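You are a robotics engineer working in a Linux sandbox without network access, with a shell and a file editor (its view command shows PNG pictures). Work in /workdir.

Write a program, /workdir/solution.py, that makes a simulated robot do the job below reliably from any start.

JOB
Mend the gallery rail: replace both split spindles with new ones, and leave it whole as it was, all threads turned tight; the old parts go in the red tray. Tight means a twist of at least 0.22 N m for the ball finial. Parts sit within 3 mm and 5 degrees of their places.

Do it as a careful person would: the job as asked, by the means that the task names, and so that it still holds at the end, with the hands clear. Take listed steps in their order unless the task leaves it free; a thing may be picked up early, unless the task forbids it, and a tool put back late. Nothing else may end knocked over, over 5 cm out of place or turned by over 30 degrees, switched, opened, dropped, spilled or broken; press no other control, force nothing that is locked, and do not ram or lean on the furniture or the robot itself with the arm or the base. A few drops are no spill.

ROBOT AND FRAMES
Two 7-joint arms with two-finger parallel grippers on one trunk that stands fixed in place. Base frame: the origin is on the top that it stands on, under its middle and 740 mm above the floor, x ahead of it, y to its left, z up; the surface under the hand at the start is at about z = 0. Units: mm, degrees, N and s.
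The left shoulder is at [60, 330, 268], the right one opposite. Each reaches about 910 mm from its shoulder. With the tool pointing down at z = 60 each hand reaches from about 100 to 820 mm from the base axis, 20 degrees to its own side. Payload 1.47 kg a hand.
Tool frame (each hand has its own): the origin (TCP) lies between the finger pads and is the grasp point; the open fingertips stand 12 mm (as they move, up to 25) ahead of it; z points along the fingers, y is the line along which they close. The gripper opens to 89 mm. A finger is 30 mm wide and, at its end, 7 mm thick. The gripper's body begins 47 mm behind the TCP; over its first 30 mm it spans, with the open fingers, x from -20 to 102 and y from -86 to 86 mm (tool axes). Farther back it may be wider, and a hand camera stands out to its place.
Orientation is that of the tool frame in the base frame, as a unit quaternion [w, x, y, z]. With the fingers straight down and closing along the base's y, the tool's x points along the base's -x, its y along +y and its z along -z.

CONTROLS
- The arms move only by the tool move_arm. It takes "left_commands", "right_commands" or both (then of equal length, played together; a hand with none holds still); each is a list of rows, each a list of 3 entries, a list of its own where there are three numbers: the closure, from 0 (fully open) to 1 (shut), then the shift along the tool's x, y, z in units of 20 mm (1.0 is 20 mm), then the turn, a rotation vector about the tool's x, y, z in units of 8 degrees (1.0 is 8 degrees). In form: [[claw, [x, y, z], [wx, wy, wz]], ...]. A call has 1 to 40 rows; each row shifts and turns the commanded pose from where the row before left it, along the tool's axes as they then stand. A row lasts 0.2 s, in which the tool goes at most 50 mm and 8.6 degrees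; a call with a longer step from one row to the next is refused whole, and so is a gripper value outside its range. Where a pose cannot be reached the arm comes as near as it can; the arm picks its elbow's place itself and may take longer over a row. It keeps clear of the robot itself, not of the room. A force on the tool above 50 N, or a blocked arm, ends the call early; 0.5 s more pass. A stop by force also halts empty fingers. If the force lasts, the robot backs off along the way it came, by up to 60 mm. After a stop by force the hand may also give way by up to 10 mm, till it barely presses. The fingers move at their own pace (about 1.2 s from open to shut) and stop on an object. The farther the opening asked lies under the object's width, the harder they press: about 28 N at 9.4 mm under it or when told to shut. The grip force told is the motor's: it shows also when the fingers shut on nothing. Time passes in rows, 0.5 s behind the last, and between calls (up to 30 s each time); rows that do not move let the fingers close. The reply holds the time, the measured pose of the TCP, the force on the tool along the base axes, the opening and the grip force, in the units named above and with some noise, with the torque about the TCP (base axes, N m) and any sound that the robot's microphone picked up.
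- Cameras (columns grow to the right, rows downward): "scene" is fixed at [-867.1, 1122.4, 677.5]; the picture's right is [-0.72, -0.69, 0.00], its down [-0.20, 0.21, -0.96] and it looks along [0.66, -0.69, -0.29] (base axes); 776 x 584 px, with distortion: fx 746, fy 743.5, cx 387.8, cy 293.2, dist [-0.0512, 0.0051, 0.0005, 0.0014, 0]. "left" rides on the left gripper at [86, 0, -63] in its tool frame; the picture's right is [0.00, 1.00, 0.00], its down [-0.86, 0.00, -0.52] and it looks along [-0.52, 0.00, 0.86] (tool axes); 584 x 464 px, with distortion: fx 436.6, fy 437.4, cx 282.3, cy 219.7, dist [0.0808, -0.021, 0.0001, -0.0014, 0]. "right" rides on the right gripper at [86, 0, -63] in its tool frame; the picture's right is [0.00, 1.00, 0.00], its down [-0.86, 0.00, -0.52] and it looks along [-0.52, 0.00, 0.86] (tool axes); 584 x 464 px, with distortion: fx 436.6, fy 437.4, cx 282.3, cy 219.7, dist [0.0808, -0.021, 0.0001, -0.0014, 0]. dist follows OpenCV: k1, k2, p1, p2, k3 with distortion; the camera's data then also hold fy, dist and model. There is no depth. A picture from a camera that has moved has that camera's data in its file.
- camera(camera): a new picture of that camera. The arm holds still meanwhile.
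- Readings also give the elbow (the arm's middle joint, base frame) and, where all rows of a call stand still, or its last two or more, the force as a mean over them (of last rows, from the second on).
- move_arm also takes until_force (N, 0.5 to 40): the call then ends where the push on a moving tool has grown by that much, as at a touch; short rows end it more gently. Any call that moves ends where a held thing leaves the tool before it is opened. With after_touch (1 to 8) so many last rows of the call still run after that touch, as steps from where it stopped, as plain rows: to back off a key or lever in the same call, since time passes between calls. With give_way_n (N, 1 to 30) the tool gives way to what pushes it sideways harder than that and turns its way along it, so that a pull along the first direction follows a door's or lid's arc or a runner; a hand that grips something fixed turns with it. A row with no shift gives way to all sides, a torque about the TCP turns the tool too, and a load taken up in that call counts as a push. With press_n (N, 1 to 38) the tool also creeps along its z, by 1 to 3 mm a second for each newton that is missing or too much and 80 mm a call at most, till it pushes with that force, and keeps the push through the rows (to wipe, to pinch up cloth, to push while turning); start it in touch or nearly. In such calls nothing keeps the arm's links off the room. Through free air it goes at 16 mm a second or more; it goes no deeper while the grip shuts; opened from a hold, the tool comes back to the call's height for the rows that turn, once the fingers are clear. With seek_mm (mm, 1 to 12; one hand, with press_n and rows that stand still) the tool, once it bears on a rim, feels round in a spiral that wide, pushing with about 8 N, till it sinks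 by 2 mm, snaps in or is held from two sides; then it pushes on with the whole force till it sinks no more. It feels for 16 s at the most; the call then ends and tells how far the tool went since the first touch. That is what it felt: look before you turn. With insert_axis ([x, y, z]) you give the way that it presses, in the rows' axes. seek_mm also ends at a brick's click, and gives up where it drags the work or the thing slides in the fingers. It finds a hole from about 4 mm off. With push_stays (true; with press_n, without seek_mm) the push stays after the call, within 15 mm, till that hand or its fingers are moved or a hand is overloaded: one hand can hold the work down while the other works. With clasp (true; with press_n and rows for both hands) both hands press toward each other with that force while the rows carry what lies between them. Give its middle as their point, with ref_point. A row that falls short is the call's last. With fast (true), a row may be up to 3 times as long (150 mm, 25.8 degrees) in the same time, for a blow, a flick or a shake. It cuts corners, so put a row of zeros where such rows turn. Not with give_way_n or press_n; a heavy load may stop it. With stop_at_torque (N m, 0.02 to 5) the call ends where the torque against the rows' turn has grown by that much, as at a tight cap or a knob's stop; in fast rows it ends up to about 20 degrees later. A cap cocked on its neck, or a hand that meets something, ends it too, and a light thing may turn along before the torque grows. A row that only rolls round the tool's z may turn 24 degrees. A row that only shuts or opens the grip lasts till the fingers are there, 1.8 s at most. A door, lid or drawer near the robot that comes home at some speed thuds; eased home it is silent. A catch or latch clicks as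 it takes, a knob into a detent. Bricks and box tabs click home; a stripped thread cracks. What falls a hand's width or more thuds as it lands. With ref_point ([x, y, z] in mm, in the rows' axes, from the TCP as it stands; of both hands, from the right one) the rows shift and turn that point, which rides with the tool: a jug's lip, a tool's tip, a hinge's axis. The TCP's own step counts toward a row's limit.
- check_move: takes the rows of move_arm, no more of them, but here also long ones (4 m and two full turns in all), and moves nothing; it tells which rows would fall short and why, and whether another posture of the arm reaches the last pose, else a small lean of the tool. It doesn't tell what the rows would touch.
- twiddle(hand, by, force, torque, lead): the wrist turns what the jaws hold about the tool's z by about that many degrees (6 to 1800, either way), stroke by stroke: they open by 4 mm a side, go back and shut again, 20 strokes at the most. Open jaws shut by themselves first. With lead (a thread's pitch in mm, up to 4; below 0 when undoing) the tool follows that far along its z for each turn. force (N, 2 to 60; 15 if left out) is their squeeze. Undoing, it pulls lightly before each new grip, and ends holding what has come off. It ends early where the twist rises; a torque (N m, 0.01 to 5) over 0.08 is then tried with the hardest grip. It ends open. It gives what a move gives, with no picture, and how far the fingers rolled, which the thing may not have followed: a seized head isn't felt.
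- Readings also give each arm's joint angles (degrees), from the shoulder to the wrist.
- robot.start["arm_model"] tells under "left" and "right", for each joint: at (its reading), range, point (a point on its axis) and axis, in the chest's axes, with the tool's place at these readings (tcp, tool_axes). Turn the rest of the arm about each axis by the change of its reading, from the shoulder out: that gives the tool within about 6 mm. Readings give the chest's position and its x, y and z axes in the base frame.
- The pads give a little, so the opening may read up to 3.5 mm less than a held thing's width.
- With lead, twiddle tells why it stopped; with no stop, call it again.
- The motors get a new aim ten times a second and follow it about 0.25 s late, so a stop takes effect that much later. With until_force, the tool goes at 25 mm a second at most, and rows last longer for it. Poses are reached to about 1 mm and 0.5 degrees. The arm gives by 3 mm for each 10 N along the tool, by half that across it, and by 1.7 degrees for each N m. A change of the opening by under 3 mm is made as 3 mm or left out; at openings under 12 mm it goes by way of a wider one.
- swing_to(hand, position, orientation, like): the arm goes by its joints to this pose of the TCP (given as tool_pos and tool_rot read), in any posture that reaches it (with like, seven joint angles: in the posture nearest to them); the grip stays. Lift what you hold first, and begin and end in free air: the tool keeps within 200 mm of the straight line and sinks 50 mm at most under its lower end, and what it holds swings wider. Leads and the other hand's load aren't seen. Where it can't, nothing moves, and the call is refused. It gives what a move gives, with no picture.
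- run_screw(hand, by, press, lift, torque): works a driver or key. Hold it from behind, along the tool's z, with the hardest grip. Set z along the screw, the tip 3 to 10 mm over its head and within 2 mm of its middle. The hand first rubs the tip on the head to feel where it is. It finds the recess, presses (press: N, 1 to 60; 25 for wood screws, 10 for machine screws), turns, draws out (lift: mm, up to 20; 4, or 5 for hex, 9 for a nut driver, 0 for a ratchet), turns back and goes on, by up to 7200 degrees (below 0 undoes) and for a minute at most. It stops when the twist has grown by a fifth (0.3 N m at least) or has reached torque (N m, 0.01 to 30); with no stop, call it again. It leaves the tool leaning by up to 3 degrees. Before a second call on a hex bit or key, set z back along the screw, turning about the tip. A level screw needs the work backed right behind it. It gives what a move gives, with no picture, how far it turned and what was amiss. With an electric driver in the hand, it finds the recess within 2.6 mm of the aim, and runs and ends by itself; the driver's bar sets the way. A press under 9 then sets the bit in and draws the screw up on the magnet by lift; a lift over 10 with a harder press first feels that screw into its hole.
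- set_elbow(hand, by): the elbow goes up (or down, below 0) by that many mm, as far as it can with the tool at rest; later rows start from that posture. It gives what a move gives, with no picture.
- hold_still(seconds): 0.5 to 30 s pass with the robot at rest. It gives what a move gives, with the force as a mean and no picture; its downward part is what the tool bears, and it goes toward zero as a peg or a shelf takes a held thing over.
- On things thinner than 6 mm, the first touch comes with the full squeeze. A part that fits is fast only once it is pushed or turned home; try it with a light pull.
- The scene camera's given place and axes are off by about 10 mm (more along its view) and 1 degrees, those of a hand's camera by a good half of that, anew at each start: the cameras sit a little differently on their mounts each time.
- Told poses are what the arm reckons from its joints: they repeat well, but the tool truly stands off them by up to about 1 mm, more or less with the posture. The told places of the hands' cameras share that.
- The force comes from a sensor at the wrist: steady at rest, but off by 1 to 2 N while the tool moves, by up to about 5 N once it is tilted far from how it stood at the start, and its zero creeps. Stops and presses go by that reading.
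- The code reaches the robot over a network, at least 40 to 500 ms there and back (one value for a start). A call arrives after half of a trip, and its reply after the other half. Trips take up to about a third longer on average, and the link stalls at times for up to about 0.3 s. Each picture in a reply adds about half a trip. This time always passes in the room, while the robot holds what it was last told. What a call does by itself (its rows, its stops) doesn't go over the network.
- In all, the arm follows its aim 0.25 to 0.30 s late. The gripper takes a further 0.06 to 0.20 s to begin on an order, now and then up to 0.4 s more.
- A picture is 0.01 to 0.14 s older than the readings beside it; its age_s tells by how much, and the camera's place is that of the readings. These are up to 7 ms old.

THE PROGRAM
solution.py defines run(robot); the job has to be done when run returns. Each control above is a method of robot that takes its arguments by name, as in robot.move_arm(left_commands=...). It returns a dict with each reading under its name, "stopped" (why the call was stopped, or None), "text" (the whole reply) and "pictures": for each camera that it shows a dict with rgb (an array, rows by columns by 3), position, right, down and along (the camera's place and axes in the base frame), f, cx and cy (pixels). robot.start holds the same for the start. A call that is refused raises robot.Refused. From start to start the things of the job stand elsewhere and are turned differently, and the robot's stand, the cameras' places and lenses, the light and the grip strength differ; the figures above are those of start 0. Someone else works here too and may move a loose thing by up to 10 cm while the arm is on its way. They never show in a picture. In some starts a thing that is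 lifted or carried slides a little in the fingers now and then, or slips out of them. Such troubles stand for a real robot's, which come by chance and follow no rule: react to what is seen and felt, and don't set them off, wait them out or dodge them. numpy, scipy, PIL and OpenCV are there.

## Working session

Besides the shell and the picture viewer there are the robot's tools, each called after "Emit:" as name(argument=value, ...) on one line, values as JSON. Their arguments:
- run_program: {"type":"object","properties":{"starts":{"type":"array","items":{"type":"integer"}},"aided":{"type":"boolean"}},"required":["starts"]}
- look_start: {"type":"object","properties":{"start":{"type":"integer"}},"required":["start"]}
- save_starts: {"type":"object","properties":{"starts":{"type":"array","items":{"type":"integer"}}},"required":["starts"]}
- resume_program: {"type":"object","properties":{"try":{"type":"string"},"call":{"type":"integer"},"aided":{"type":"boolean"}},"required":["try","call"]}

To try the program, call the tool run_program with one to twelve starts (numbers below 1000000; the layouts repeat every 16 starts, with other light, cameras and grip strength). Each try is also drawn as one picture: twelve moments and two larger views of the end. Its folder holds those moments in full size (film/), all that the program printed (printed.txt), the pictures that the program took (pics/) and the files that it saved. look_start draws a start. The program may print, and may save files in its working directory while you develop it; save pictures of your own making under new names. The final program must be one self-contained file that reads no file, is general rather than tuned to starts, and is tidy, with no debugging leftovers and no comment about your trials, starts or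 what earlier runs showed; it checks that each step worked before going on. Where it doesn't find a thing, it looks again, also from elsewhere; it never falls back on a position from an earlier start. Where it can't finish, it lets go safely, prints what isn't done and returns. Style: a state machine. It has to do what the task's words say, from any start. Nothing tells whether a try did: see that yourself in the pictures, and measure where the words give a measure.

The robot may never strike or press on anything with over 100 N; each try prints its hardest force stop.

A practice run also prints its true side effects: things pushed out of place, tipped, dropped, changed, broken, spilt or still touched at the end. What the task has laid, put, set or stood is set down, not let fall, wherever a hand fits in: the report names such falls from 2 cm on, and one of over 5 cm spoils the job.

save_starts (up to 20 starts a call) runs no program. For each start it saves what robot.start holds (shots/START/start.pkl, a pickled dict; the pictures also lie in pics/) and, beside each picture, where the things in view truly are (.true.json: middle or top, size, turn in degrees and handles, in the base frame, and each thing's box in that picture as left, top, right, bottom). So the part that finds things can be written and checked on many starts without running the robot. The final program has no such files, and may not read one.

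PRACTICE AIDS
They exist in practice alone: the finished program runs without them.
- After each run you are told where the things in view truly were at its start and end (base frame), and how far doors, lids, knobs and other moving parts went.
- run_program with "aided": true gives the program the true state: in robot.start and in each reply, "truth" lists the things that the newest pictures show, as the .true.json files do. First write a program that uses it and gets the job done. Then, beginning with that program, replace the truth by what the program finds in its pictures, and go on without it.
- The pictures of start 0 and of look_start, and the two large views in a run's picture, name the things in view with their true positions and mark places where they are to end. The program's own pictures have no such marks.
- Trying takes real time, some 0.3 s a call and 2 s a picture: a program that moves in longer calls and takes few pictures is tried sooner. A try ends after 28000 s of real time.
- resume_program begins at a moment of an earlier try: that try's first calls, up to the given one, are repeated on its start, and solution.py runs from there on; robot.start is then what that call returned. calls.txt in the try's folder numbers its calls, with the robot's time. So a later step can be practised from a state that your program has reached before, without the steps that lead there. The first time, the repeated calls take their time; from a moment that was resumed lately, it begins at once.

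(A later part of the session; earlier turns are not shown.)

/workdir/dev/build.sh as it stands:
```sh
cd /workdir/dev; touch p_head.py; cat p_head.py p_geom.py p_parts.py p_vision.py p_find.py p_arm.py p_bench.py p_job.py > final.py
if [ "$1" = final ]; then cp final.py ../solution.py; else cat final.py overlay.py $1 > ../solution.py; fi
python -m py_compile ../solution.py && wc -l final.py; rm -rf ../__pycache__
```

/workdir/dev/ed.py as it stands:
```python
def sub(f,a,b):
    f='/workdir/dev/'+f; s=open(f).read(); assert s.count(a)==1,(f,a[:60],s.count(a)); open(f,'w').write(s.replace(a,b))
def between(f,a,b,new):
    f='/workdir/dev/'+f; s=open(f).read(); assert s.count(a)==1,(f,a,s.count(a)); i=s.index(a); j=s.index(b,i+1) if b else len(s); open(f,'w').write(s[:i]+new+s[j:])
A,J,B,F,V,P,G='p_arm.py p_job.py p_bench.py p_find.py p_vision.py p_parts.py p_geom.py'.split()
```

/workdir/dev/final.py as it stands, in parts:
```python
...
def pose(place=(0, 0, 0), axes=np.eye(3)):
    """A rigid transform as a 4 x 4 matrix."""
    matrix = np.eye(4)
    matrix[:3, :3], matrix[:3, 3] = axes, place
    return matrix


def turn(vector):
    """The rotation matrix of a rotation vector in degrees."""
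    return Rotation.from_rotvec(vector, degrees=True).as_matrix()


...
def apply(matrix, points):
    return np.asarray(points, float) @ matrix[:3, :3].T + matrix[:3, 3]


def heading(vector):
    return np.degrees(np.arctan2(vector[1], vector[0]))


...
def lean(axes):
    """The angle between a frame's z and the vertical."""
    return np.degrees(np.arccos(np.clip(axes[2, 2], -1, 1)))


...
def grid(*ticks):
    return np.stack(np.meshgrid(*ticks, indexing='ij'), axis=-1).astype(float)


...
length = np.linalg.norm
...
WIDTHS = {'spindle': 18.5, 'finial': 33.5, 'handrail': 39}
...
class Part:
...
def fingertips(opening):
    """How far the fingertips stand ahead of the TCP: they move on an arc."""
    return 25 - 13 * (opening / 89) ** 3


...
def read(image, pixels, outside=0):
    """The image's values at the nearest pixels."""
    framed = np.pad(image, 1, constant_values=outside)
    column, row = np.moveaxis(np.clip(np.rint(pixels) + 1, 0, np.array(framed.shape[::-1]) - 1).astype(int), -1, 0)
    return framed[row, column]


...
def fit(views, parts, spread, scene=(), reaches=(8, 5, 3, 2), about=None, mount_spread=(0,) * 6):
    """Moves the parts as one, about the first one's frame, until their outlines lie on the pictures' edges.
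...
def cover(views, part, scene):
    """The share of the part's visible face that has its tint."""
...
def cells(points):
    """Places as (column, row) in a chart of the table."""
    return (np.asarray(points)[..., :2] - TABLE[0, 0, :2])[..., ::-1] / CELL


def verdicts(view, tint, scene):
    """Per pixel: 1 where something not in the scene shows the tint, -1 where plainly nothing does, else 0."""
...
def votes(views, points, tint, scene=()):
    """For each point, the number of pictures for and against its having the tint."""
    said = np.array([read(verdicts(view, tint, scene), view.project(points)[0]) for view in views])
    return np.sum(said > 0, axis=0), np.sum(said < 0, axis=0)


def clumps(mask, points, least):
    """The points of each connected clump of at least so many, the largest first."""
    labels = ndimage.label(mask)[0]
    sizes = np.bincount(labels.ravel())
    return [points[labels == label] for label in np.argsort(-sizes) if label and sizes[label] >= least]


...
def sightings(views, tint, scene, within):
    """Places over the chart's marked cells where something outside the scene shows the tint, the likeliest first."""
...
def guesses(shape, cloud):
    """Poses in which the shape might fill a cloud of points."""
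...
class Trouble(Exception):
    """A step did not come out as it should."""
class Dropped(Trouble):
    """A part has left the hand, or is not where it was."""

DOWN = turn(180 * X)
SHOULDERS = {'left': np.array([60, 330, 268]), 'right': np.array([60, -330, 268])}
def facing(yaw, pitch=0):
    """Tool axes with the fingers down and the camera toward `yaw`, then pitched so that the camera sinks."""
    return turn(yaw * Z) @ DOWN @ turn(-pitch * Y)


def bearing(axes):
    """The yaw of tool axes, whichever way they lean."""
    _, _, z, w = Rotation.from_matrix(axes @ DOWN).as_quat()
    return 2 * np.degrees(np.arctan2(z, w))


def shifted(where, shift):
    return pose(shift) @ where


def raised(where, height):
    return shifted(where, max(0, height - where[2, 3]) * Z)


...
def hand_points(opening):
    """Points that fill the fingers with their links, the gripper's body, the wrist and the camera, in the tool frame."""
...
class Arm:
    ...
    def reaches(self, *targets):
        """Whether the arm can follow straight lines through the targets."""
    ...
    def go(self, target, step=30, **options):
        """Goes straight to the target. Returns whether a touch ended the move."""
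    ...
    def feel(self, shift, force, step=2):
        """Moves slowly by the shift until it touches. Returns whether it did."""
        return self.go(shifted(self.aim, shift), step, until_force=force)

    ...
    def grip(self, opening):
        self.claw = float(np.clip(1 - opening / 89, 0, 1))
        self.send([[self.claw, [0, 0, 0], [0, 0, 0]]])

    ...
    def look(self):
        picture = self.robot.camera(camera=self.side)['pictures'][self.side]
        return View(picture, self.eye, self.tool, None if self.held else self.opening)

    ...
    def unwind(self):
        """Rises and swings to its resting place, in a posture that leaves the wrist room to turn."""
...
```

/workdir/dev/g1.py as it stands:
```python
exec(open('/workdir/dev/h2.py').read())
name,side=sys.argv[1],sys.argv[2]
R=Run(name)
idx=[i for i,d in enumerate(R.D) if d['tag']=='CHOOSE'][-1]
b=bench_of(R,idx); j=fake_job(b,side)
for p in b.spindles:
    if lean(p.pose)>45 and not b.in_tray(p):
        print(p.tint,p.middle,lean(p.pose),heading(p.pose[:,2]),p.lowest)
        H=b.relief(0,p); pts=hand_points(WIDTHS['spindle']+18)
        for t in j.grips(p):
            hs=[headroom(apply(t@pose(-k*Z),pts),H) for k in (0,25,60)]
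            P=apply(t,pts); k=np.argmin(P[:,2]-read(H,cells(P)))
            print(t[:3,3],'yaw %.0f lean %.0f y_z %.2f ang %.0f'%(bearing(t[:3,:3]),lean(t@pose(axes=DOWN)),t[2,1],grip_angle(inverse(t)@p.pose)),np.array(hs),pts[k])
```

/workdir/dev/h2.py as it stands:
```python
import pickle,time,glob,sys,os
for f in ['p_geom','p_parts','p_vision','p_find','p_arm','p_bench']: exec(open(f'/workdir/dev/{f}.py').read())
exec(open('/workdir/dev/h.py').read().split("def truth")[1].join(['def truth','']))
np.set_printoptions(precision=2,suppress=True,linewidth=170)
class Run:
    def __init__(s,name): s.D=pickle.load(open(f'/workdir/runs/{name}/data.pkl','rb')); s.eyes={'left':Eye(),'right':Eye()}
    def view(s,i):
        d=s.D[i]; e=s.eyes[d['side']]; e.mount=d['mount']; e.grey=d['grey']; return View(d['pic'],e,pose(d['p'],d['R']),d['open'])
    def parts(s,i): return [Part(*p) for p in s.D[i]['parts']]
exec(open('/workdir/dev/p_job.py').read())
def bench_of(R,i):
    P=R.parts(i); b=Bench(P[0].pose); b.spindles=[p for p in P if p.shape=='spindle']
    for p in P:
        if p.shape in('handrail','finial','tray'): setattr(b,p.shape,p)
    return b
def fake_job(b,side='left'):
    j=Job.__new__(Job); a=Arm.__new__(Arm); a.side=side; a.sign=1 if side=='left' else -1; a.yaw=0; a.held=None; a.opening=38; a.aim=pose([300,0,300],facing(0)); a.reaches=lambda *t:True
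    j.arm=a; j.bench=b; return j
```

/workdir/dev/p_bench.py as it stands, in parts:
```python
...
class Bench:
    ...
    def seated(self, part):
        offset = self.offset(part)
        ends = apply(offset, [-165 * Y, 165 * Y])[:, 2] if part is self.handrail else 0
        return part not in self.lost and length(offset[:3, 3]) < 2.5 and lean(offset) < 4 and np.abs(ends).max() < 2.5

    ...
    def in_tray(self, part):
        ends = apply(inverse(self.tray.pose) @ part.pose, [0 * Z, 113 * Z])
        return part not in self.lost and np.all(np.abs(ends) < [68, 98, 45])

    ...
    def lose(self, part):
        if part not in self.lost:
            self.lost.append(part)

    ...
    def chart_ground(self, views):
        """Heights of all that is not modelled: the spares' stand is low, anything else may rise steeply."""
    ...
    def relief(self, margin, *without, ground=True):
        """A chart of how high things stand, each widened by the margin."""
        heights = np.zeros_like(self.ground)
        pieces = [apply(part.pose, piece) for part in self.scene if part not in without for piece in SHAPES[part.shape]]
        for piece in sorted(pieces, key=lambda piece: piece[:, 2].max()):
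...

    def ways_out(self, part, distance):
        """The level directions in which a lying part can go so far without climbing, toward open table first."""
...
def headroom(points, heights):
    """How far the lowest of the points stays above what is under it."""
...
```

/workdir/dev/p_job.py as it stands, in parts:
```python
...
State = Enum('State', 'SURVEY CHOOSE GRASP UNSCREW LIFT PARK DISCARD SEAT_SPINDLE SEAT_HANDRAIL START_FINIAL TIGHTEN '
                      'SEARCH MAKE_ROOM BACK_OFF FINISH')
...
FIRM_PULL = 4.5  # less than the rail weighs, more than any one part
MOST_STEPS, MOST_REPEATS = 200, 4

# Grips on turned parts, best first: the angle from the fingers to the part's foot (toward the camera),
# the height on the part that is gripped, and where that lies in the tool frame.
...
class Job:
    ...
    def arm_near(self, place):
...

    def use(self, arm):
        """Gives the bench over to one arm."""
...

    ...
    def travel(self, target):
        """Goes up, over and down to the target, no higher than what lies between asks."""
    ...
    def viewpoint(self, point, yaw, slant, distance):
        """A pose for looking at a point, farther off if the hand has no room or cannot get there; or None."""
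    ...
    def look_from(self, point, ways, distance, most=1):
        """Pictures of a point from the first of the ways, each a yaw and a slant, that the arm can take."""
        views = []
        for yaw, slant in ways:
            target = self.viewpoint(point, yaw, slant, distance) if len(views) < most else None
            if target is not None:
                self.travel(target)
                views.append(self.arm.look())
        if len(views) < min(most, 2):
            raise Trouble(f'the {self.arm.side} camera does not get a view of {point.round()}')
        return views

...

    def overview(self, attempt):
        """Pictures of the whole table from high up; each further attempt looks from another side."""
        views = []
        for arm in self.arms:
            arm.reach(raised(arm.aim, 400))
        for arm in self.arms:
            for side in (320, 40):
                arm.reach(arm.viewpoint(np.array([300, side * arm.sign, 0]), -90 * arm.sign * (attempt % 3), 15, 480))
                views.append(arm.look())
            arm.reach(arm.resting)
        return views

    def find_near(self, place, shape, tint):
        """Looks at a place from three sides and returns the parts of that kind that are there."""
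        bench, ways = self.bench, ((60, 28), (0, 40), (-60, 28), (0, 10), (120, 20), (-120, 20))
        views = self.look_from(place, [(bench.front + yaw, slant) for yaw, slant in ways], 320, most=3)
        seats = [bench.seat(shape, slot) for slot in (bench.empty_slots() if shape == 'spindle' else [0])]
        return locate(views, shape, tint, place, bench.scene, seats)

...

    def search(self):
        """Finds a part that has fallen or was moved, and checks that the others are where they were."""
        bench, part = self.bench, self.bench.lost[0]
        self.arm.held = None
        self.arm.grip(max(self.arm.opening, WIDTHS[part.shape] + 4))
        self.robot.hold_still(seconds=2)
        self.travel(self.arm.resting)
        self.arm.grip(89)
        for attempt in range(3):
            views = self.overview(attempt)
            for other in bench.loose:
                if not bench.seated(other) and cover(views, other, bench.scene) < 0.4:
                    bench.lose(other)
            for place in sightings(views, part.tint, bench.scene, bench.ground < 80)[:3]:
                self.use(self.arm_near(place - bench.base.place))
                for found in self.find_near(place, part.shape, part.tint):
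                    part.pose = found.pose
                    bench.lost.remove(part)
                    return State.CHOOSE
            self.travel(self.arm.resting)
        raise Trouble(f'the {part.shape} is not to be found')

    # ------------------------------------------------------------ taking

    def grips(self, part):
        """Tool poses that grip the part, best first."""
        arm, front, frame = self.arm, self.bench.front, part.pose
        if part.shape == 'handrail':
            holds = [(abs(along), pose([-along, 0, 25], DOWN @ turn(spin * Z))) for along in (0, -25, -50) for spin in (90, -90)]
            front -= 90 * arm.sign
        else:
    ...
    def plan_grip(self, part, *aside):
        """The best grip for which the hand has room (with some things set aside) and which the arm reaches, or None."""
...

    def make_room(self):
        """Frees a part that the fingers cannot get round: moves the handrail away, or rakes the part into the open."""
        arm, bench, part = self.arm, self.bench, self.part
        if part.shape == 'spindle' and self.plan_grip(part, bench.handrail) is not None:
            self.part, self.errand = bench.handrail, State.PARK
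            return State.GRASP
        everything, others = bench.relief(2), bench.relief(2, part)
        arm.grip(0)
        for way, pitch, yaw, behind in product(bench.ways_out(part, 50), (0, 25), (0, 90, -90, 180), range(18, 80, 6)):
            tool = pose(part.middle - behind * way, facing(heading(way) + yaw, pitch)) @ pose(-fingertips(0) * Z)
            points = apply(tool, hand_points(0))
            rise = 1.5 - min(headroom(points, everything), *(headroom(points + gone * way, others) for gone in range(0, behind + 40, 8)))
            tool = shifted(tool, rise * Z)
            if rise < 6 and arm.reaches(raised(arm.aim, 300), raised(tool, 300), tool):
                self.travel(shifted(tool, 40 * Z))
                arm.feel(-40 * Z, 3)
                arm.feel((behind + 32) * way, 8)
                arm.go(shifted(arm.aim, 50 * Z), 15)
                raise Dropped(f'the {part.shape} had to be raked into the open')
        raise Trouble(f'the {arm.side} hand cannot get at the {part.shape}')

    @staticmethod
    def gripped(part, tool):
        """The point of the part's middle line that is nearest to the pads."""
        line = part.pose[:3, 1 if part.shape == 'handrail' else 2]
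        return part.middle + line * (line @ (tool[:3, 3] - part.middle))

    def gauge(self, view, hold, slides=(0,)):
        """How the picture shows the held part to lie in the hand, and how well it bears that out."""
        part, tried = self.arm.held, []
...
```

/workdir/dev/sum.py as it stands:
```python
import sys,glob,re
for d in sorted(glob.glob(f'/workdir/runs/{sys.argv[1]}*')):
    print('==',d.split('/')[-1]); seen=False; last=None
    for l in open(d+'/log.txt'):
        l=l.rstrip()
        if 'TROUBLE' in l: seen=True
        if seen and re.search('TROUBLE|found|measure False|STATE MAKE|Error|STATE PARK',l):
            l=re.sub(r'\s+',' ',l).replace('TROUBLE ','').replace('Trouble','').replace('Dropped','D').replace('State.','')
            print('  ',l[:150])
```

```bash
cd /workdir; python dev/sum.py 019_start0; awk '/INJECT new/{f=1} f' runs/019_start0/log.txt | cut -c1-170 | awk '/STATE MAKE/{p=1} /STATE SEARCH|STATE BACK/{p=0} p' | head -40;  python dev/g1.py 019_start0 left | head -30
```

```text
== 019_start0
   [436] D('(injected) split at [ 311. -338. 186.]')
   [481] found [ 210. -166. 32.] []
   [496] found [ 318. -298. 40.] ['spindle/split mid=[ 316.3 -295.7 36. ] lean=59.7 ERR=[-1.7 -0.7 -0. ] t60']
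   [666] D('(injected) new at [281. 86. 131.]')
   [713] found [282. 14. 64.] ['spindle/new mid=[265.3 9.3 11.6] lean=92.9 ERR=[0.3 0.3 0.6] t92']
   [724] STATE MAKE_ROOM ('spindle', 'new') SEAT_SPINDLE
   [747] D('the spindle had to be raked into the open')
   [792] found [276. 104. 32.] ['spindle/new mid=[268.8 96. 11.3] lean=92.7 ERR=[0.8 1. 0.3] t92']
   [803] STATE MAKE_ROOM ('spindle', 'new') SEAT_SPINDLE
   [826] D('the spindle had to be raked into the open')
   [873] found [276. 164. 32.] ['spindle/new mid=[269. 166.4 11.3] lean=92.3 ERR=[1. 0.4 0.3] t92']
   [884] STATE MAKE_ROOM ('spindle', 'new') SEAT_SPINDLE
   [886] ('the left hand cannot get at the spindle')
   [906] STATE MAKE_ROOM ('spindle', 'new') SEAT_SPINDLE
   [908] ('the left hand cannot get at the spindle')
   [926] STATE MAKE_ROOM ('spindle', 'new') SEAT_SPINDLE
   [928] ('the left hand cannot get at the spindle')
[724] STATE MAKE_ROOM ('spindle', 'new') State.SEAT_SPINDLE
[726]    move l [338.9 -99.4 253.3] yaw -15 pitch 17 F [0.2 0.6 0.5] o 0.0 q4,7 88.0 44.0  
[729]    move l [265.4 -51.   80.4] yaw 0 pitch 0 F [ 0.4  0.5 -0.1] o 0.0 q4,7 136.0 68.0  
[734]    move l [265.5 -50.8  40.8] yaw 0 pitch -0 F [ 0.   0.7 -0.2] o 0.0 q4,7 136.0 73.0 {'until_force': 3} 
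[743]    move l [265.9  29.4  40.6] yaw 0 pitch -0 F [0.2 0.3 0.2] o 0.0 q4,7 151.0 58.0 {'until_force': 8} 
[743]    TRUE turned[268, 81, 11] y179 t92
[745]    move l [265.5  43.5  40.4] yaw 0 pitch -0 F [0.2 0.5 0. ] o 0.0 q4,7 153.0 55.0 {'until_force': 8} 
[745]    TRUE turned[268, 95, 11] y179 t92
[747]    move l [265.4  43.4  90.8] yaw 0 pitch -0 F [ 0.   0.5 -0.2] o 0.0 q4,7 152.0 48.0  
[747] TROUBLE Dropped('the spindle had to be raked into the open')
[803] STATE MAKE_ROOM ('spindle', 'new') State.SEAT_SPINDLE
[805]    move l [339.6 -98.6 252.8] yaw -15 pitch 17 F [ 0.6  0.4 -0.2] o 0.0 q4,7 88.0 44.0  
[808]    move l [268.5  35.7  80.3] yaw -0 pitch 0 F [0.3 0.  0.3] o 0.0 q4,7 150.0 49.0  
[814]    move l [268.7  35.2  40.2] yaw -0 pitch 0 F [0.5 0.9 0.1] o 0.0 q4,7 151.0 56.0 {'until_force': 3} 
[822]    move l [268.2 115.5  39.6] yaw -0 pitch 0 F [0.1 0.5 0. ] o 0.0 q4,7 163.0 37.0 {'until_force': 8} 
[822]    TRUE turned[269, 167, 11] y179 t92
[824]    move l [269.5 117.1  40.9] yaw -0 pitch -0 F [ 0.1 -1.7  0.3] o 0.0 q4,7 164.0 36.0 {'until_force': 8} stopped in row 5 (left hand): the force on the tool change
[826]    move l [268.5 117.7  90.3] yaw -0 pitch -0 F [0.1 0.3 0. ] o 0.0 q4,7 162.0 33.0  
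[826] TROUBLE Dropped('the spindle had to be raked into the open')
[884] STATE MAKE_ROOM ('spindle', 'new') State.SEAT_SPINDLE
[886]    move l [339.5 -98.7 252.2] yaw -15 pitch 17 F [ 0.2  0.7 -0.2] o 0.0 q4,7 88.0 44.0  
[886] TROUBLE Trouble('the left hand cannot get at the spindle')
[906] STATE MAKE_ROOM ('spindle', 'new') State.SEAT_SPINDLE
[908]    move l [338.7 -98.9 253. ] yaw -15 pitch 17 F [ 0.7  0.6 -0.1] o 0.0 q4,7 89.0 41.0  
[908] TROUBLE Trouble('the left hand cannot get at the spindle')
[926] STATE MAKE_ROOM ('spindle', 'new') State.SEAT_SPINDLE
[928]    move l [340.  -98.3 252.2] yaw -15 pitch 17 F [0.5 0.4 0.1] o 0.0 q4,7 88.0 42.0  
[928] TROUBLE Trouble('the left hand cannot get at the spindle')
[928] STATE FINISH ('spindle', 'new') State.SEAT_SPINDLE
[930]    move l [339.8 -98.5 398.7] yaw -15 pitch 17 F [ 0.8  0.7 -0.2] o 0.0 q4,7 55.0 47.0  
[935]    move l [300.  430.4 400.6] yaw 0 pitch -0 F [0.6 0.9 0.3] o 0.0 q4,7 122.0 -8.0  
[936]    move l [300.3 429.9 400.7] yaw 0 pitch -0 F [0.4 0.6 0.1] o 0.0 q4,7 122.0 -8.0  
[937]    move l [300.4 429.9 400.7] yaw 0 pitch 0 F [0.4 0.6 0.4] o 0.0 q4,7 122.0 -8.0  
[938]    move r [ 300.4 -429.7  400.3] yaw 0 pitch 0 F [-0.4 -0.1 -1. ] o 38.0 q4,7 121.0 1.0  
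[939]    move r [ 300.4 -429.8  400.3] yaw -0 pitch 0 F [-0.5  0.1 -1. ] o 38.0 q4,7 121.0 1.0  
[939] cpu 36
new [268.96 166.35  11.31] 92.3282340988048 -90.33850147133235 0.11318992705431263
[268.72 126.23  13.54] yaw 90 lean 52 y_z 0.00 ang 40 [-75.12 -60.32 -53.65] [-40. -56. -90.]
[269.72 126.23  13.41] yaw 83 lean 54 y_z -0.26 ang 40 [-18.2   -3.47  18.9 ] [-15.   -18.25  20.1 ]
[267.72 126.24  13.41] yaw 96 lean 54 y_z 0.26 ang 40 [-101.86  -78.56  -76.7 ] [-40. -56. -90.]
[268.72 126.13  16.23] yaw 90 lean 37 y_z 0.00 ang 55 [-37.33 -28.58 -16.69] [ -40.  -56. -104.]
[270.42 126.13  16.01] yaw 85 lean 40 y_z -0.26 ang 55 [-17.22   2.87  30.57] [-11.   -18.25  24.1 ]
[267.02 126.15  16.01] yaw 94 lean 40 y_z 0.26 ang 55 [-61.73 -53.29 -31.37] [ -40.  -42. -104.]
[268.71 124.43  28.21] yaw 90 lean 32 y_z 0.00 ang 60 [-17.3   -8.01  11.95] [ -40.  -56. -104.]
[273.52 124.42  27.57] yaw 86 lean 35 y_z -0.26 ang 60 [-6.06 16.08 44.62] [-11.   -18.25  24.1 ]
[263.9  124.48  27.57] yaw 93 lean 35 y_z 0.26 ang 60 [-42.38 -33.41 -11.95] [ -40.  -42. -104.]
[268.73 127.08  25.96] yaw 90 lean 17 y_z 0.00 ang 75 [-34.03  10.54  43.95] [ 24. -56. -47.]
[272.93 127.08  25.4 ] yaw 88 lean 23 y_z -0.26 ang 75 [-8.27 16.52 48.78] [-11.   -18.25  24.1 ]
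[264.52 127.13  25.4 ] yaw 91 lean 23 y_z 0.26 ang 75 [-59.12   3.52  27.08] [ 24.  -44.8 -47. ]
[268.73 128.37  24.78] yaw 90 lean 2 y_z 0.00 ang 90 [-54.12 -29.14   5.83] [ 11.   -60.25 -43.9 ]
[264.85 128.42  24.27] yaw 89 lean 15 y_z 0.26 ang 90 [-77.35 -58.88 -29.45] [ 11.   -52.25 -35.9 ]
[272.62 128.37  24.27] yaw 90 lean 15 y_z -0.26 ang 90 [-7.72 18.15 51.93] [-11.   -18.25  24.1 ]
[268.73 128.37  24.78] yaw 270 lean 2 y_z -0.00 ang -90 [-54.12 -29.14   5.83] [-11.    60.25 -43.9 ]
[272.62 128.37  24.27] yaw 270 lean 15 y_z 0.26 ang -90 [-7.72 18.15 51.93] [11.   18.25 24.1 ]
[264.85 128.42  24.27] yaw 269 lean 15 y_z -0.26 ang -90 [-77.35 -58.88 -29.45] [-11.    52.25 -35.9 ]
[269.03 179.37  25.85] yaw 90 lean 2 y_z 0.00 ang 90 [-11.68  13.3   48.27] [-11.   -18.25  24.1 ]
[265.41 179.41  25.37] yaw 89 lean 15 y_z 0.26 ang 90 [-17.87   4.3   30.62] [-11.   -25.25  24.1 ]
[272.66 179.37  25.37] yaw 90 lean 15 y_z -0.26 ang 90 [-6.62 19.26 53.04] [-11.   -18.25  24.1 ]
[269.03 179.37  25.85] yaw 270 lean 2 y_z -0.00 ang -90 [-11.68  13.3   48.27] [11.   18.25 24.1 ]
[272.66 179.37  25.37] yaw 270 lean 15 y_z 0.26 ang -90 [-6.62 19.26 53.04] [11.   18.25 24.1 ]
[265.41 179.41  25.37] yaw 269 lean 15 y_z -0.26 ang -90 [-17.87   4.3   30.62] [11.   25.25 24.1 ]
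[268.71 124.43  28.21] yaw 270 lean 32 y_z -0.00 ang -60 [-17.3   -8.01  11.95] [  40.   56. -104.]
[263.9  124.48  27.57] yaw -87 lean 35 y_z -0.26 ang -60 [-42.38 -33.41 -16.52] [  40.   42. -104.]
[273.52 124.42  27.57] yaw 266 lean 35 y_z 0.26 ang -60 [-6.06 16.08 44.62] [11.   18.25 24.1 ]
[268.75 132.03  28.52] yaw 90 lean 28 y_z 0.00 ang 120 [-50.7   -8.57  10.03] [-11.   -60.25 -43.9 ]
[263.94 132.08  27.88] yaw 85 lean 31 y_z 0.26 ang 120 [-76.46 -45.35  -4.71] [ -3.67 -52.25 -35.9 ]
```

View /workdir/runs/019_start22/film.png

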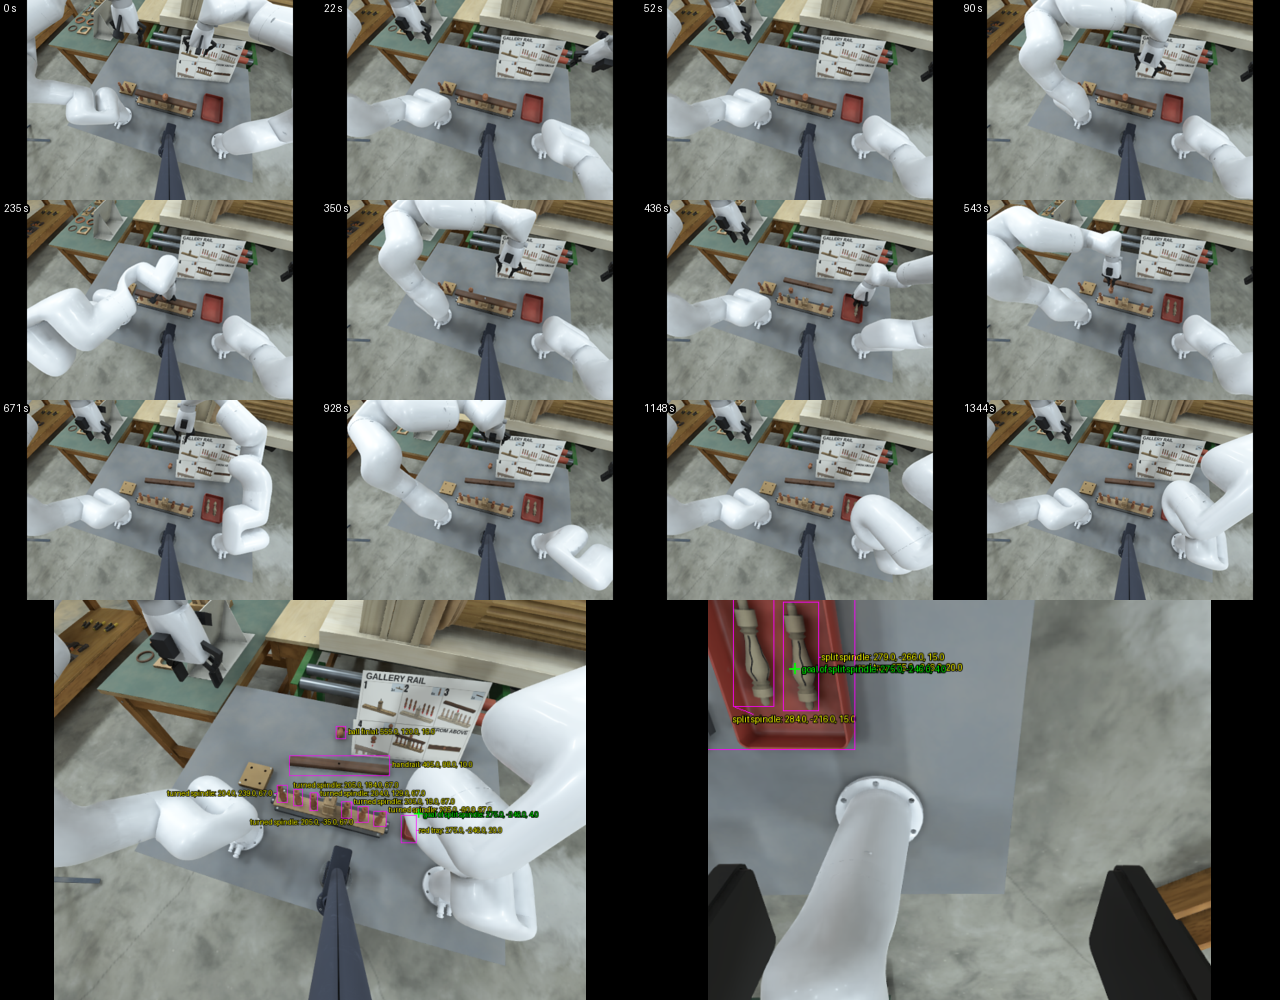

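```bash
cd /workdir; python - <<'E'
exec(open('dev/ed.py').read())
between(J,"    def overview(","    def find_near(",'''    def overview(self, spots, attempt):
        """Pictures of these spots, on both sides of the table, from high up; each further attempt looks from another side."""
        views = []
        for arm in self.arms:
            arm.unwind()
        for arm in self.arms:
            for x, y in spots:
                target = arm.viewpoint(np.array([x, y * arm.sign, 0]), (0, -70, 35)[attempt % 3] * arm.sign, 15, 480)
                if arm.reaches(target):
                    arm.reach(target)
                    views.append(arm.look())
            arm.unwind()
        return views

''')
sub(J,"""        for arm in self.arms:
            arm.unwind()
        self.bench, views = None, self.overview(self.surveys)
""","""        self.bench, views = None, self.overview(NEAR_SPOTS, self.surveys)
""")
sub(J,"MOST_STEPS, MOST_REPEATS = 200, 4\n","MOST_STEPS, MOST_REPEATS = 200, 4\nNEAR_SPOTS, OUTER_SPOTS = [(300, 320), (300, 40)], [(130, 100), (520, 120), (480, 420)]\n")
between(J,"    def search(","    # ------------------------------------------------------------ taking",'''    def search(self):
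        """Finds a part that has fallen or was moved, and checks that the others are where they were."""
        bench, part = self.bench, self.bench.lost[0]
        self.arm.held = None
        self.arm.grip(max(self.arm.opening, WIDTHS[part.shape] + 4))
        self.robot.hold_still(seconds=2)
        self.travel(self.arm.resting)
        self.arm.grip(89)
        for attempt in range(3):
            views = self.overview(NEAR_SPOTS + OUTER_SPOTS, attempt)
            for other in bench.loose:
                if not bench.seated(other) and cover(views, other, bench.scene) < 0.4:
                    bench.lose(other)
            bench.chart_ground(views)
            for place in sightings(views, part.tint, bench.scene, bench.ground < 80)[:3]:
                self.use(self.arm_near(place - bench.base.place))
                with suppress(OutOfSight):
                    for found in self.find_near(place, part.shape, part.tint):
                        part.pose = found.pose
                        bench.lost.remove(part)
                        bench.chart_ground(views)
                        return State.CHOOSE
            self.travel(self.arm.resting)
        raise Trouble(f'the {part.shape} is not to be found')

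''')
sub(J,"raise Trouble(f'the {self.arm.side} camera does not get a view","raise OutOfSight(f'the {self.arm.side} camera does not get a view")
sub(A,"DOWN = turn(180 * X)",'''class OutOfSight(Trouble):
    """The arm cannot bring its camera to bear on a place."""


DOWN = turn(180 * X)''')
between(J,"    def make_room(","    @staticmethod",'''    def rakes(self, part):
        """Tool poses with the shut fingertips low behind the part, each with the shift that pushes it into the open.
        A handrail on its side is pushed high up, so that it tips onto its underside."""
        heights, corners = self.bench.relief(2, part), apply(part.pose, part.corners) - part.middle
        tipping = part.shape == 'handrail' and 50 < lean(part.pose) < 130
        for way in [-turn(heading(part.pose[:, 2]) * Z)[:, 0]] if tipping else self.bench.ways_out(part, 45):
            across = np.cross(Z, way)
            reach = np.max(-corners[np.abs(corners @ across) < 17] @ way)
            for behind, slant, yaw in product(reach + np.array([14, 10, 7, 4]), (0, 15, 30), (90, -90, 0, 180)):
                tool = pose(part.middle - behind * way, turn(slant * across) @ facing(heading(way) + yaw)) @ pose(-fingertips(0) * Z)
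                points = apply(tool, hand_points(0))
                rise = 1.5 - min(headroom(points + gone * way, heights) for gone in range(0, 56, 8))
                if rise < (14 if tipping else 7.5):
                    yield shifted(tool, (14 if tipping else rise) * Z), (behind - reach + 38) * way

    def make_room(self):
        """Frees a part that the fingers cannot get round: moves the handrail away, or rakes the part into the open."""
        arm, bench, part = self.arm, self.bench, self.part
        if part.shape == 'spindle' and self.plan_grip(part, bench.handrail) is not None:
            self.part, self.errand = bench.handrail, State.PARK
            return State.GRASP
        arm.grip(0)
        for tool, stroke in islice(self.rakes(part), 40):
            if arm.reaches(raised(arm.aim, 300), raised(tool, 300), tool):
                self.travel(shifted(tool, 40 * Z))
                arm.feel(-40 * Z, 3)
                arm.feel(stroke, 10)
                arm.go(shifted(arm.aim, 50 * Z), 15)
                raise Dropped(f'the {part.shape} had to be raked into the open')
        raise Trouble(f'the {arm.side} hand cannot get at the {part.shape}')

''')
E
sh dev/build.sh inj.py; cat > dev/g3.py <<'E'
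exec(open('/workdir/dev/h2.py').read())
name,side=sys.argv[1],sys.argv[2]
R=Run(name); last=None
for idx in [i for i,d in enumerate(R.D) if d['tag']=='CHOOSE']:
  b=bench_of(R,idx); j=fake_job(b,side)
  for p in b.loose:
    if lean(p.pose)>45 and not b.in_tray(p) and j.plan_grip(p) is None and (last is None or length(p.middle-last)>3):
        last=p.middle; t0=time.time()
        print(p.shape,p.tint,p.middle,lean(p.pose),heading(p.pose[:,2]))
        for t,s in islice(j.rakes(p),3): print('   tip',apply(t,25*Z),'yaw %.0f lean %.0f'%(bearing(t[:3,:3]),lean(t@pose(axes=DOWN))),s, '%.1fs'%(time.time()-t0))
E
python dev/g3.py 019_start0 left; python dev/g3.py 019_start20 left;  python dev/g3.py 019_start21 left; python dev/sum.py 019_start2
```

```text
1324 final.py
spindle new [265.3    9.35  11.61] 92.86485179352684 -92.25936126705662
   tip [265.3  -61.31  14.5 ] yaw -0 lean 0 [ 0. 52.  0.] 0.3s
   tip [265.3  -61.31  16.31] yaw -0 lean 15 [ 0. 52.  0.] 0.3s
   tip [265.3  -61.31  18.  ] yaw -0 lean 30 [ 0. 52.  0.] 0.3s
spindle new [268.85  96.05  11.26] 92.68123416745078 -90.10842120953555
   tip [268.85  25.38   1.5 ] yaw -0 lean 0 [ 0. 52.  0.] 0.2s
   tip [268.85  25.38   3.31] yaw -0 lean 15 [ 0. 52.  0.] 0.2s
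   tip [268.85  25.38   5.  ] yaw -0 lean 30 [ 0. 52.  0.] 0.2s
handrail dark [325.4   82.39  19.51] 90.33919126272338 -177.8221098930154
   tip [301.32  81.47  33.51] yaw 92 lean 0 [51.96  1.98 -0.  ] 0.0s
   tip [301.32  81.47  33.51] yaw -88 lean 0 [51.96  1.98 -0.  ] 0.0s
   tip [301.32  81.47  33.51] yaw 2 lean 0 [51.96  1.98 -0.  ] 0.0s
handrail dark [282.35  66.79  19.  ] 90.28937772318976 -176.31753927688993
   tip [258.32  65.24  33.  ] yaw 4 lean 0 [51.89  3.34 -0.  ] 0.0s
   tip [258.32  65.24  33.  ] yaw 94 lean 15 [51.89  3.34 -0.  ] 0.0s
   tip [258.32  65.24  33.  ] yaw -86 lean 15 [51.89  3.34 -0.  ] 0.0s
handrail dark [341.52  59.59  18.86] 90.27015538620653 -175.71629176375305
   tip [317.51  57.79  32.86] yaw 94 lean 0 [51.85  3.88 -0.  ] 0.0s
   tip [317.51  57.79  32.86] yaw -86 lean 0 [51.85  3.88 -0.  ] 0.0s
   tip [317.51  57.79  32.86] yaw 4 lean 0 [51.85  3.88 -0.  ] 0.0s
handrail dark [299.48  42.05  19.14] 90.24351884594594 -173.37966303202984
   tip [275.57  39.27  33.14] yaw 7 lean 0 [51.65  6.   -0.  ] 0.0s
   tip [275.57  39.27  33.14] yaw 97 lean 15 [51.65  6.   -0.  ] 0.0s
   tip [275.57  39.27  33.14] yaw -83 lean 15 [51.65  6.   -0.  ] 0.0s
handrail dark [343.61  62.05  19.12] 90.23139504960903 -170.88249500979703
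   tip [319.85  58.24  33.12] yaw 99 lean 0 [51.34  8.24 -0.  ] 0.0s
   tip [319.85  58.24  33.12] yaw -81 lean 0 [51.34  8.24 -0.  ] 0.0s
   tip [319.85  58.24  33.12] yaw 9 lean 0 [51.34  8.24 -0.  ] 0.0s
== 019_start20
   [331] D('(injected) finial at [366. 293. 109.]')
   [379] found [342. 260. 32.] ['finial/new mid=[341.2 261.1 25.4] lean=0.1 ERR=[-0.8 -0.9 0.4] t0']
   [412] D('(injected) handrail at [205. 74. 162.]')
   [466] found [174. 2. 72.] []
   [485] found [156. 200. 40.] []
   [506] found [132. 56. 8.] []
   [559] found [198. 74. 80.] ['handrail/dark mid=[204.4 75.5 121.6] lean=0.3 ERR=[ 0.4 0.5 -0.4] t0']
   [612] STATE PARK ('handrail', 'dark') PARK
   [750] D('(injected) split at [ 304. -135. 140.]')
   [802] found [ 396. -106. 24.] []
   [820] found [ 384. -100. 8.] []
   [837] found [210. 185. 8.] []
   [888] found [ 378. -100. 16.] []
   [905] found [252. 122. 168.] []
   [926] found [ 384. -100. 16.] []
   [959] ('the right arm does not reach [ 241. -321. 380.]')
   [1020] found [ 396. -106. 24.] []
   [1037] found [ 387. -106. 8.] ['spindle/split mid=[ 388.5 -105.7 10.9] lean=91.6 ERR=[ 0.5 1.3 -0.1] t92']
   [1143] D('(injected) new at [260. 265. 131.]')
   [1189] found [300. 284. 16.] ['spindle/new mid=[303. 275.7 11.8] lean=92.2 ERR=[-0. -0.3 0.8] t92']
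   [1222] STATE PARK ('spindle', 'new') SEAT_SPINDLE
   [1284] D('(injected) new at [204. 184. 132.]')
   [1334] found [138. 176. 24.] ['spindle/new mid=[124.4 177.9 19. ] lean=102.7 ERR=[-0.6 -0.1 0. ] t102']
   [1376] STATE PARK ('spindle', 'new') SEAT_SPINDLE
   [1398] measure False spindle/new mid=[453. 404.2 14.4] lean=85.5 ERR=[ 7. -0.8 3.4] t92 cover 0.58
   [1398] D('the spindle did not stay where it was put')
   [1450] found [444. 398. 8.] ['spindle/new mid=[445.6 404.2 11.1] lean=92.6 ERR=[-0.4 -0.8 0.1] t92']
   [1602] D('(injected) handrail at [234. 77. 186.]')
   [1650] found [336. 74. 72.] ['handrail/dark mid=[325.4 82.4 19.5] lean=90.3 ERR=[-0.6 -0.6 -0.5] t90']
   [1709] found [366. 188. 24.] ['finial/new mid=[368.4 187.4 16.7] lean=87.9 ERR=[-0.6 -0.6 0.7] t88']
   [1724] STATE MAKE_ROOM ('handrail', 'dark') SEAT_HANDRAIL
   [1749] D('the handrail had to be raked into the open')
   [1803] found [300. 56. 72.] ['handrail/dark mid=[282.4 66.8 19. ] lean=90.3 ERR=[ 0.4 0.8 -1. ] t90']
   [1834] STATE MAKE_ROOM ('handrail', 'dark') SEAT_HANDRAIL
   [1857] D('the handrail had to be raked into the open')
   [1911] found [354. 50. 72.] ['handrail/dark mid=[341.5 59.6 18.9] lean=90.3 ERR=[-0.5 0.6 -1.1] t90']
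   [1942] STATE MAKE_ROOM ('handrail', 'dark') SEAT_HANDRAIL
   [1966] D('the handrail had to be raked into the open')
   [2019] found [318. 32. 72.] ['handrail/dark mid=[299.5 42. 19.1] lean=90.2 ERR=[ 0.5 1. -0.9] t90']
   [2051] STATE MAKE_ROOM ('handrail', 'dark') SEAT_HANDRAIL
   [2076] D('the handrail had to be raked into the open')
   [2133] found [354. 44. 64.] ['handrail/dark mid=[343.6 62.1 19.1] lean=90.2 ERR=[ 0.6 1.1 -0.9] t90']
   [2161] STATE MAKE_ROOM ('handrail', 'dark') SEAT_HANDRAIL
   [2186] D('the handrail had to be raked into the open')
== 019_start21
   [302] D('(injected) finial at [275. 174. 193.]')
   [341] found [480. 158. 24.] ['finial/new mid=[479.7 159.9 16.8] lean=89.0 ERR=[ 0.7 -0.1 0.8] t89']
   [366] STATE PARK ('handrail', 'dark') PARK
   [369] D('(injected) handrail at [310. 87. 186.]')
   [412] found [420. 68. 72.] ['handrail/dark mid=[419.4 76.3 10.8] lean=5.8 ERR=[0.4 1.3 0.8] t0']
   [654] STATE MAKE_ROOM ('finial', 'new') START_FINIAL
   [678] D('the finial had to be raked into the open')
   [721] found [456. 104. 24.] ['finial/new mid=[453.8 101.3 16.9] lean=89.7 ERR=[ 0.8 -0.7 0.9] t90']
   [748] STATE PARK ('finial', 'new') START_FINIAL
== 019_start22
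   [301] D('(injected) finial at [308. 221. 188.]')
   [338] found [294. 200. 24.] ['finial/new mid=[293.2 201.5 25.3] lean=0.5 ERR=[-0.8 0.5 0.3] t0']
   [365] STATE PARK ('handrail', 'dark') PARK
   [629] D('(injected) handrail at [204. 76. 187.]')
   [675] found [408. 68. 64.] ['handrail/dark mid=[400.7 105. 6.3] lean=178.8 ERR=[-4.3 17. -3.7] t0']
   [788] found [510. 104. 72.] []
   [806] found [498. -16. 92.] []
   [820] found [210. 74. 16.] []
   [825] ('the finial is not to be found')
   [928] found [510. 104. 72.] []
   [945] found [501. -16. 88.] []
   [960] found [210. 74. 16.] []
   [964] ('the finial is not to be found')
   [1075] found [510. 104. 72.] []
   [1085] found [210. 74. 12.] []
   [1089] ('the finial is not to be found')
   [1199] found [510. 104. 72.] []
   [1209] found [210. 74. 16.] []
   [1214] ('the finial is not to be found')
   [1323] found [510. 104. 72.] []
   [1334] found [210. 74. 16.] []
   [1338] ('the finial is not to be found')
```

```bash
cd /workdir; cat > dev/g4.py <<'E'
exec(open('/workdir/dev/h2.py').read())
R=Run('019_start0')
idx=[i for i,d in enumerate(R.D) if d['tag']=='CHOOSE' and d['t']>714][0]
b=bench_of(R,idx); j=fake_job(b,'left')
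p=[p for p in b.spindles if p.tint=='new' and lean(p.pose)>45][0]
print([round(heading(w)) for w in b.ways_out(p,45)], b.handrail.middle)
heights=b.relief(2,p); way=X; across=Y
for behind,slant,yaw in product(12+np.array([14,10,7,4]),(0,15,30),(90,0)):
    tool = pose(p.middle - behind * way, turn(slant * across) @ facing(heading(way) + yaw)) @ pose(-fingertips(0) * Z)
    pts=hand_points(0); P=apply(tool,pts); d=P[:,2]-read(heights,cells(P)); k=np.argmin(d)
    print(behind,slant,yaw,round(1.5-d[k],1),pts[k],P[k])
E
python dev/g4.py; grep -n -B14 "found \[ 396. -106" runs/019_start20/log.txt | grep look | head -3;  grep -n -B14 "found \[408" runs/019_start22/log.txt | grep look | head -3
```

```text
[60, -60, 30, -30, 90, -90] [342.03  -4.7   10.94]
26 0 90 72.9 [-15. -14.   5.] [225.3   -5.65  31.61]
26 0 0 72.9 [-15.  14.   5.] [224.3   -4.65  31.61]
26 15 90 29.0 [ 14.4 -56.  -47. ] [203.84  23.75  95.65]
26 15 0 10.2 [-5.5 -7.  25. ] [233.99  16.35  13.04]
26 30 90 9.8 [ 0.  -3.5 25. ] [236.27   9.35  13.36]
26 30 0 8.8 [-5.5  0.  25. ] [234.54   9.35  14.36]
22 0 90 41.9 [ 11. -34. -35.] [209.3   20.35  71.61]
22 0 0 72.9 [-15.  14.   5.] [228.3   -4.65  31.61]
22 15 90 29.0 [ 14.4 -56.  -47. ] [207.84  23.75  95.65]
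22 15 0 10.2 [-5.5 -7.  25. ] [237.99  16.35  13.04]
22 30 90 8.1 [ 0. -7. 25.] [237.24   9.35  15.11]
22 30 0 8.8 [-5.5  0.  25. ] [238.54   9.35  14.36]
19 0 90 41.9 [ 11. -34. -35.] [212.3   20.35  71.61]
19 0 0 29.9 [-24.   22.4 -47. ] [222.3  -13.05  83.61]
19 15 90 29.0 [ 14.4 -56.  -47. ] [210.84  23.75  95.65]
19 15 0 8.7 [-11.   0.  25.] [235.67   9.35  14.46]
19 30 90 6.4 [-11.   7.  25.] [252.36  -1.65   8.11]
19 30 0 6.1 [-11.   0.  25.] [236.77   9.35  17.11]
16 0 90 41.1 [ 14.4 -44.8 -47. ] [204.5   23.75  83.61]
16 0 0 20.9 [-24.   22.4 -47. ] [225.3  -13.05  83.61]
16 15 90 20.7 [-24.  -44.8 -47. ] [224.66 -14.65  92.76]
16 15 0 8.7 [-11.   0.  25.] [238.67   9.35  14.46]
16 30 90 4.6 [11.   3.5 25. ] [252.33  20.35   9.86]
16 30 0 2.9 [ 0.  0. 25.] [249.3    9.35  11.61]
343-[777]    look 77
345-[781]    look 78
348-[790]    look 79
393-[652]    look 75
395-[656]    look 76
400-[667]    look 77
```

```bash
cd /workdir; cat > dev/g5.py <<'E'
exec(open('/workdir/dev/h2.py').read())
name,i0,shape,tint=sys.argv[1],int(sys.argv[2]),sys.argv[3],sys.argv[4]; near=np.array(eval(sys.argv[5]),float)
R=Run(name); views=[R.view(i) for i in range(i0,i0+3)]; scene=R.parts(i0)
half, step = (230, 4) if shape == 'handrail' else (110, 3)
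space = grid(np.arange(-half, half, step) + near[0], np.arange(-half, half, step) + near[1], np.arange(1, 190, step))
yes, no = votes(views, space, tint, scene)
cl=clumps((yes >= 2) & (no == 0), space, 20)
print([(len(c)*step**3,c.mean(0)) for c in cl[:4]])
for cloud in cl[:1]:
    for w in guesses(shape,cloud):
        p=Part(shape,tint,w); s=fit(views,[p],(8,8,8,12,12,12),scene,(14,10,7,5,3,2,2)); print('%.2f'%s,p.middle,'lean %.0f'%lean(p.pose),'low %.1f'%p.lowest,'cover %.2f'%cover(views,p,scene))
ims=[]
for v in views:
    im=v.rgb.clip(0,255).astype(np.uint8).copy(); V=verdicts(v,tint,scene); im2=im.copy(); im2[V>0]=(0,255,0); im2[V==0]//=3; ims.append(np.vstack([im,im2]))
cv2.imwrite('/workdir/view/m.png',cv2.resize(np.hstack(ims)[...,::-1],None,fx=.75,fy=.75))
E
python dev/g5.py 019_start22 75 handrail dark "[408,68,64]"; python dev/g5.py 019_start20 77 spindle split "[396,-106,24]"
```

```text
[(538048, array([404.84, 100.2 ,  33.18])), (60416, array([427.91, -83.63,  20.56]))]
1.00 [403.37  87.4   10.45] lean 11 low -3.6 cover 1.00
0.98 [403.98  88.    10.46] lean 24 low -6.9 cover 1.00
0.98 [404.03  88.36  10.46] lean 27 low -7.2 cover 1.00
0.99 [403.98  87.55   9.03] lean 162 low -6.2 cover 1.00
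1.00 [403.66  87.82   8.57] lean 177 low -2.3 cover 1.00
0.97 [403.07  87.85   9.19] lean 152 low -7.9 cover 1.00
0.98 [405.02  89.29  16.98] lean 126 low -3.0 cover 1.00
0.99 [403.29  87.56  11.08] lean 16 low -4.5 cover 1.00
[(36693, array([ 387.11, -102.97,   15.96]))]
0.81 [ 388.52 -105.46   10.6 ] lean 92 low -0.8 cover 0.98
0.77 [ 388.54 -105.41   10.71] lean 92 low -0.7 cover 0.98
0.51 [ 388.71 -105.31   11.76] lean 89 low -0.2 cover 0.88
0.56 [ 388.75 -105.62   11.32] lean 88 low -0.9 cover 0.88
```

View /workdir/view/m.png

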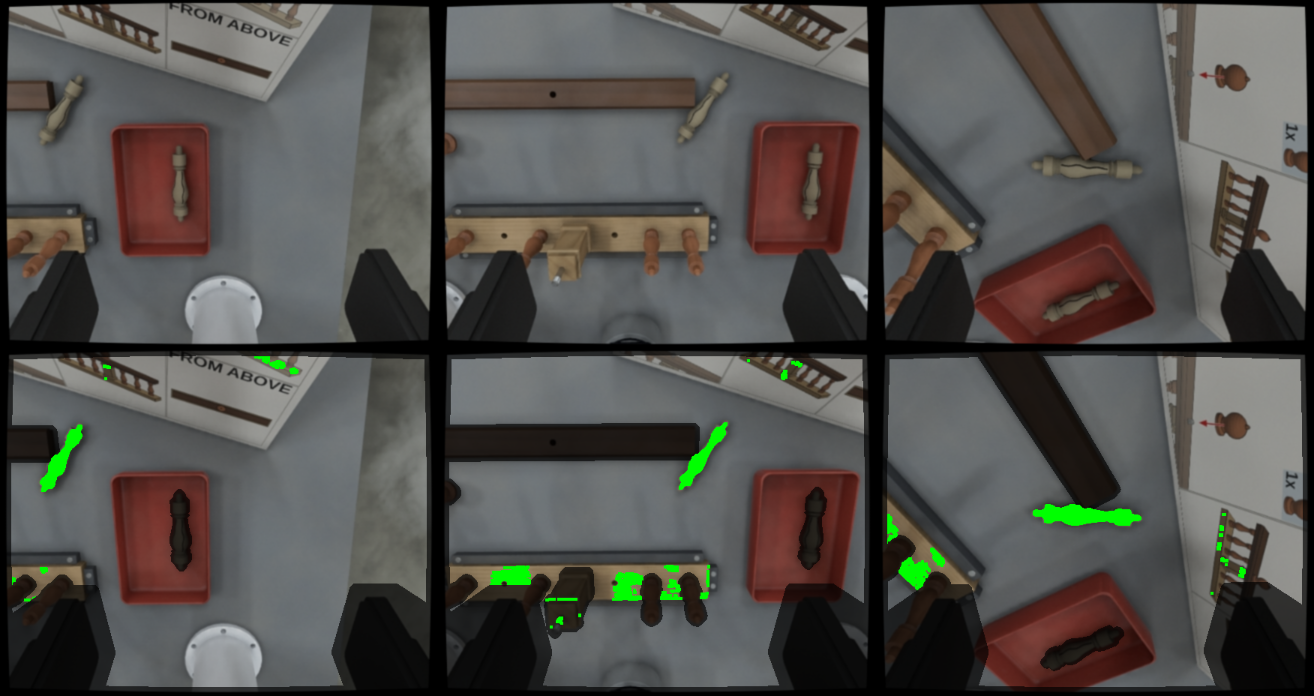

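```bash
cd /workdir; python dev/g5.py 019_start20 79 spindle split "[396,-106,24]"; grep -n -B20 "found \[336. *74" runs/019_start20/log.txt | grep look | tail -3
```

```text
[(66690, array([401.28, -99.96,  34.58]))]
0.42 [403.28 -95.92  39.88] lean 44 low -2.8 cover 0.81
0.48 [402.74 -95.79  39.24] lean 44 low -3.3 cover 0.82
0.37 [401.25 -98.77  38.69] lean 137 low -4.3 cover 0.53
0.39 [402.26 -98.05  40.55] lean 137 low -2.4 cover 0.52
905-[1641]    look 195
907-[1646]    look 196
909-[1650]    look 197
```

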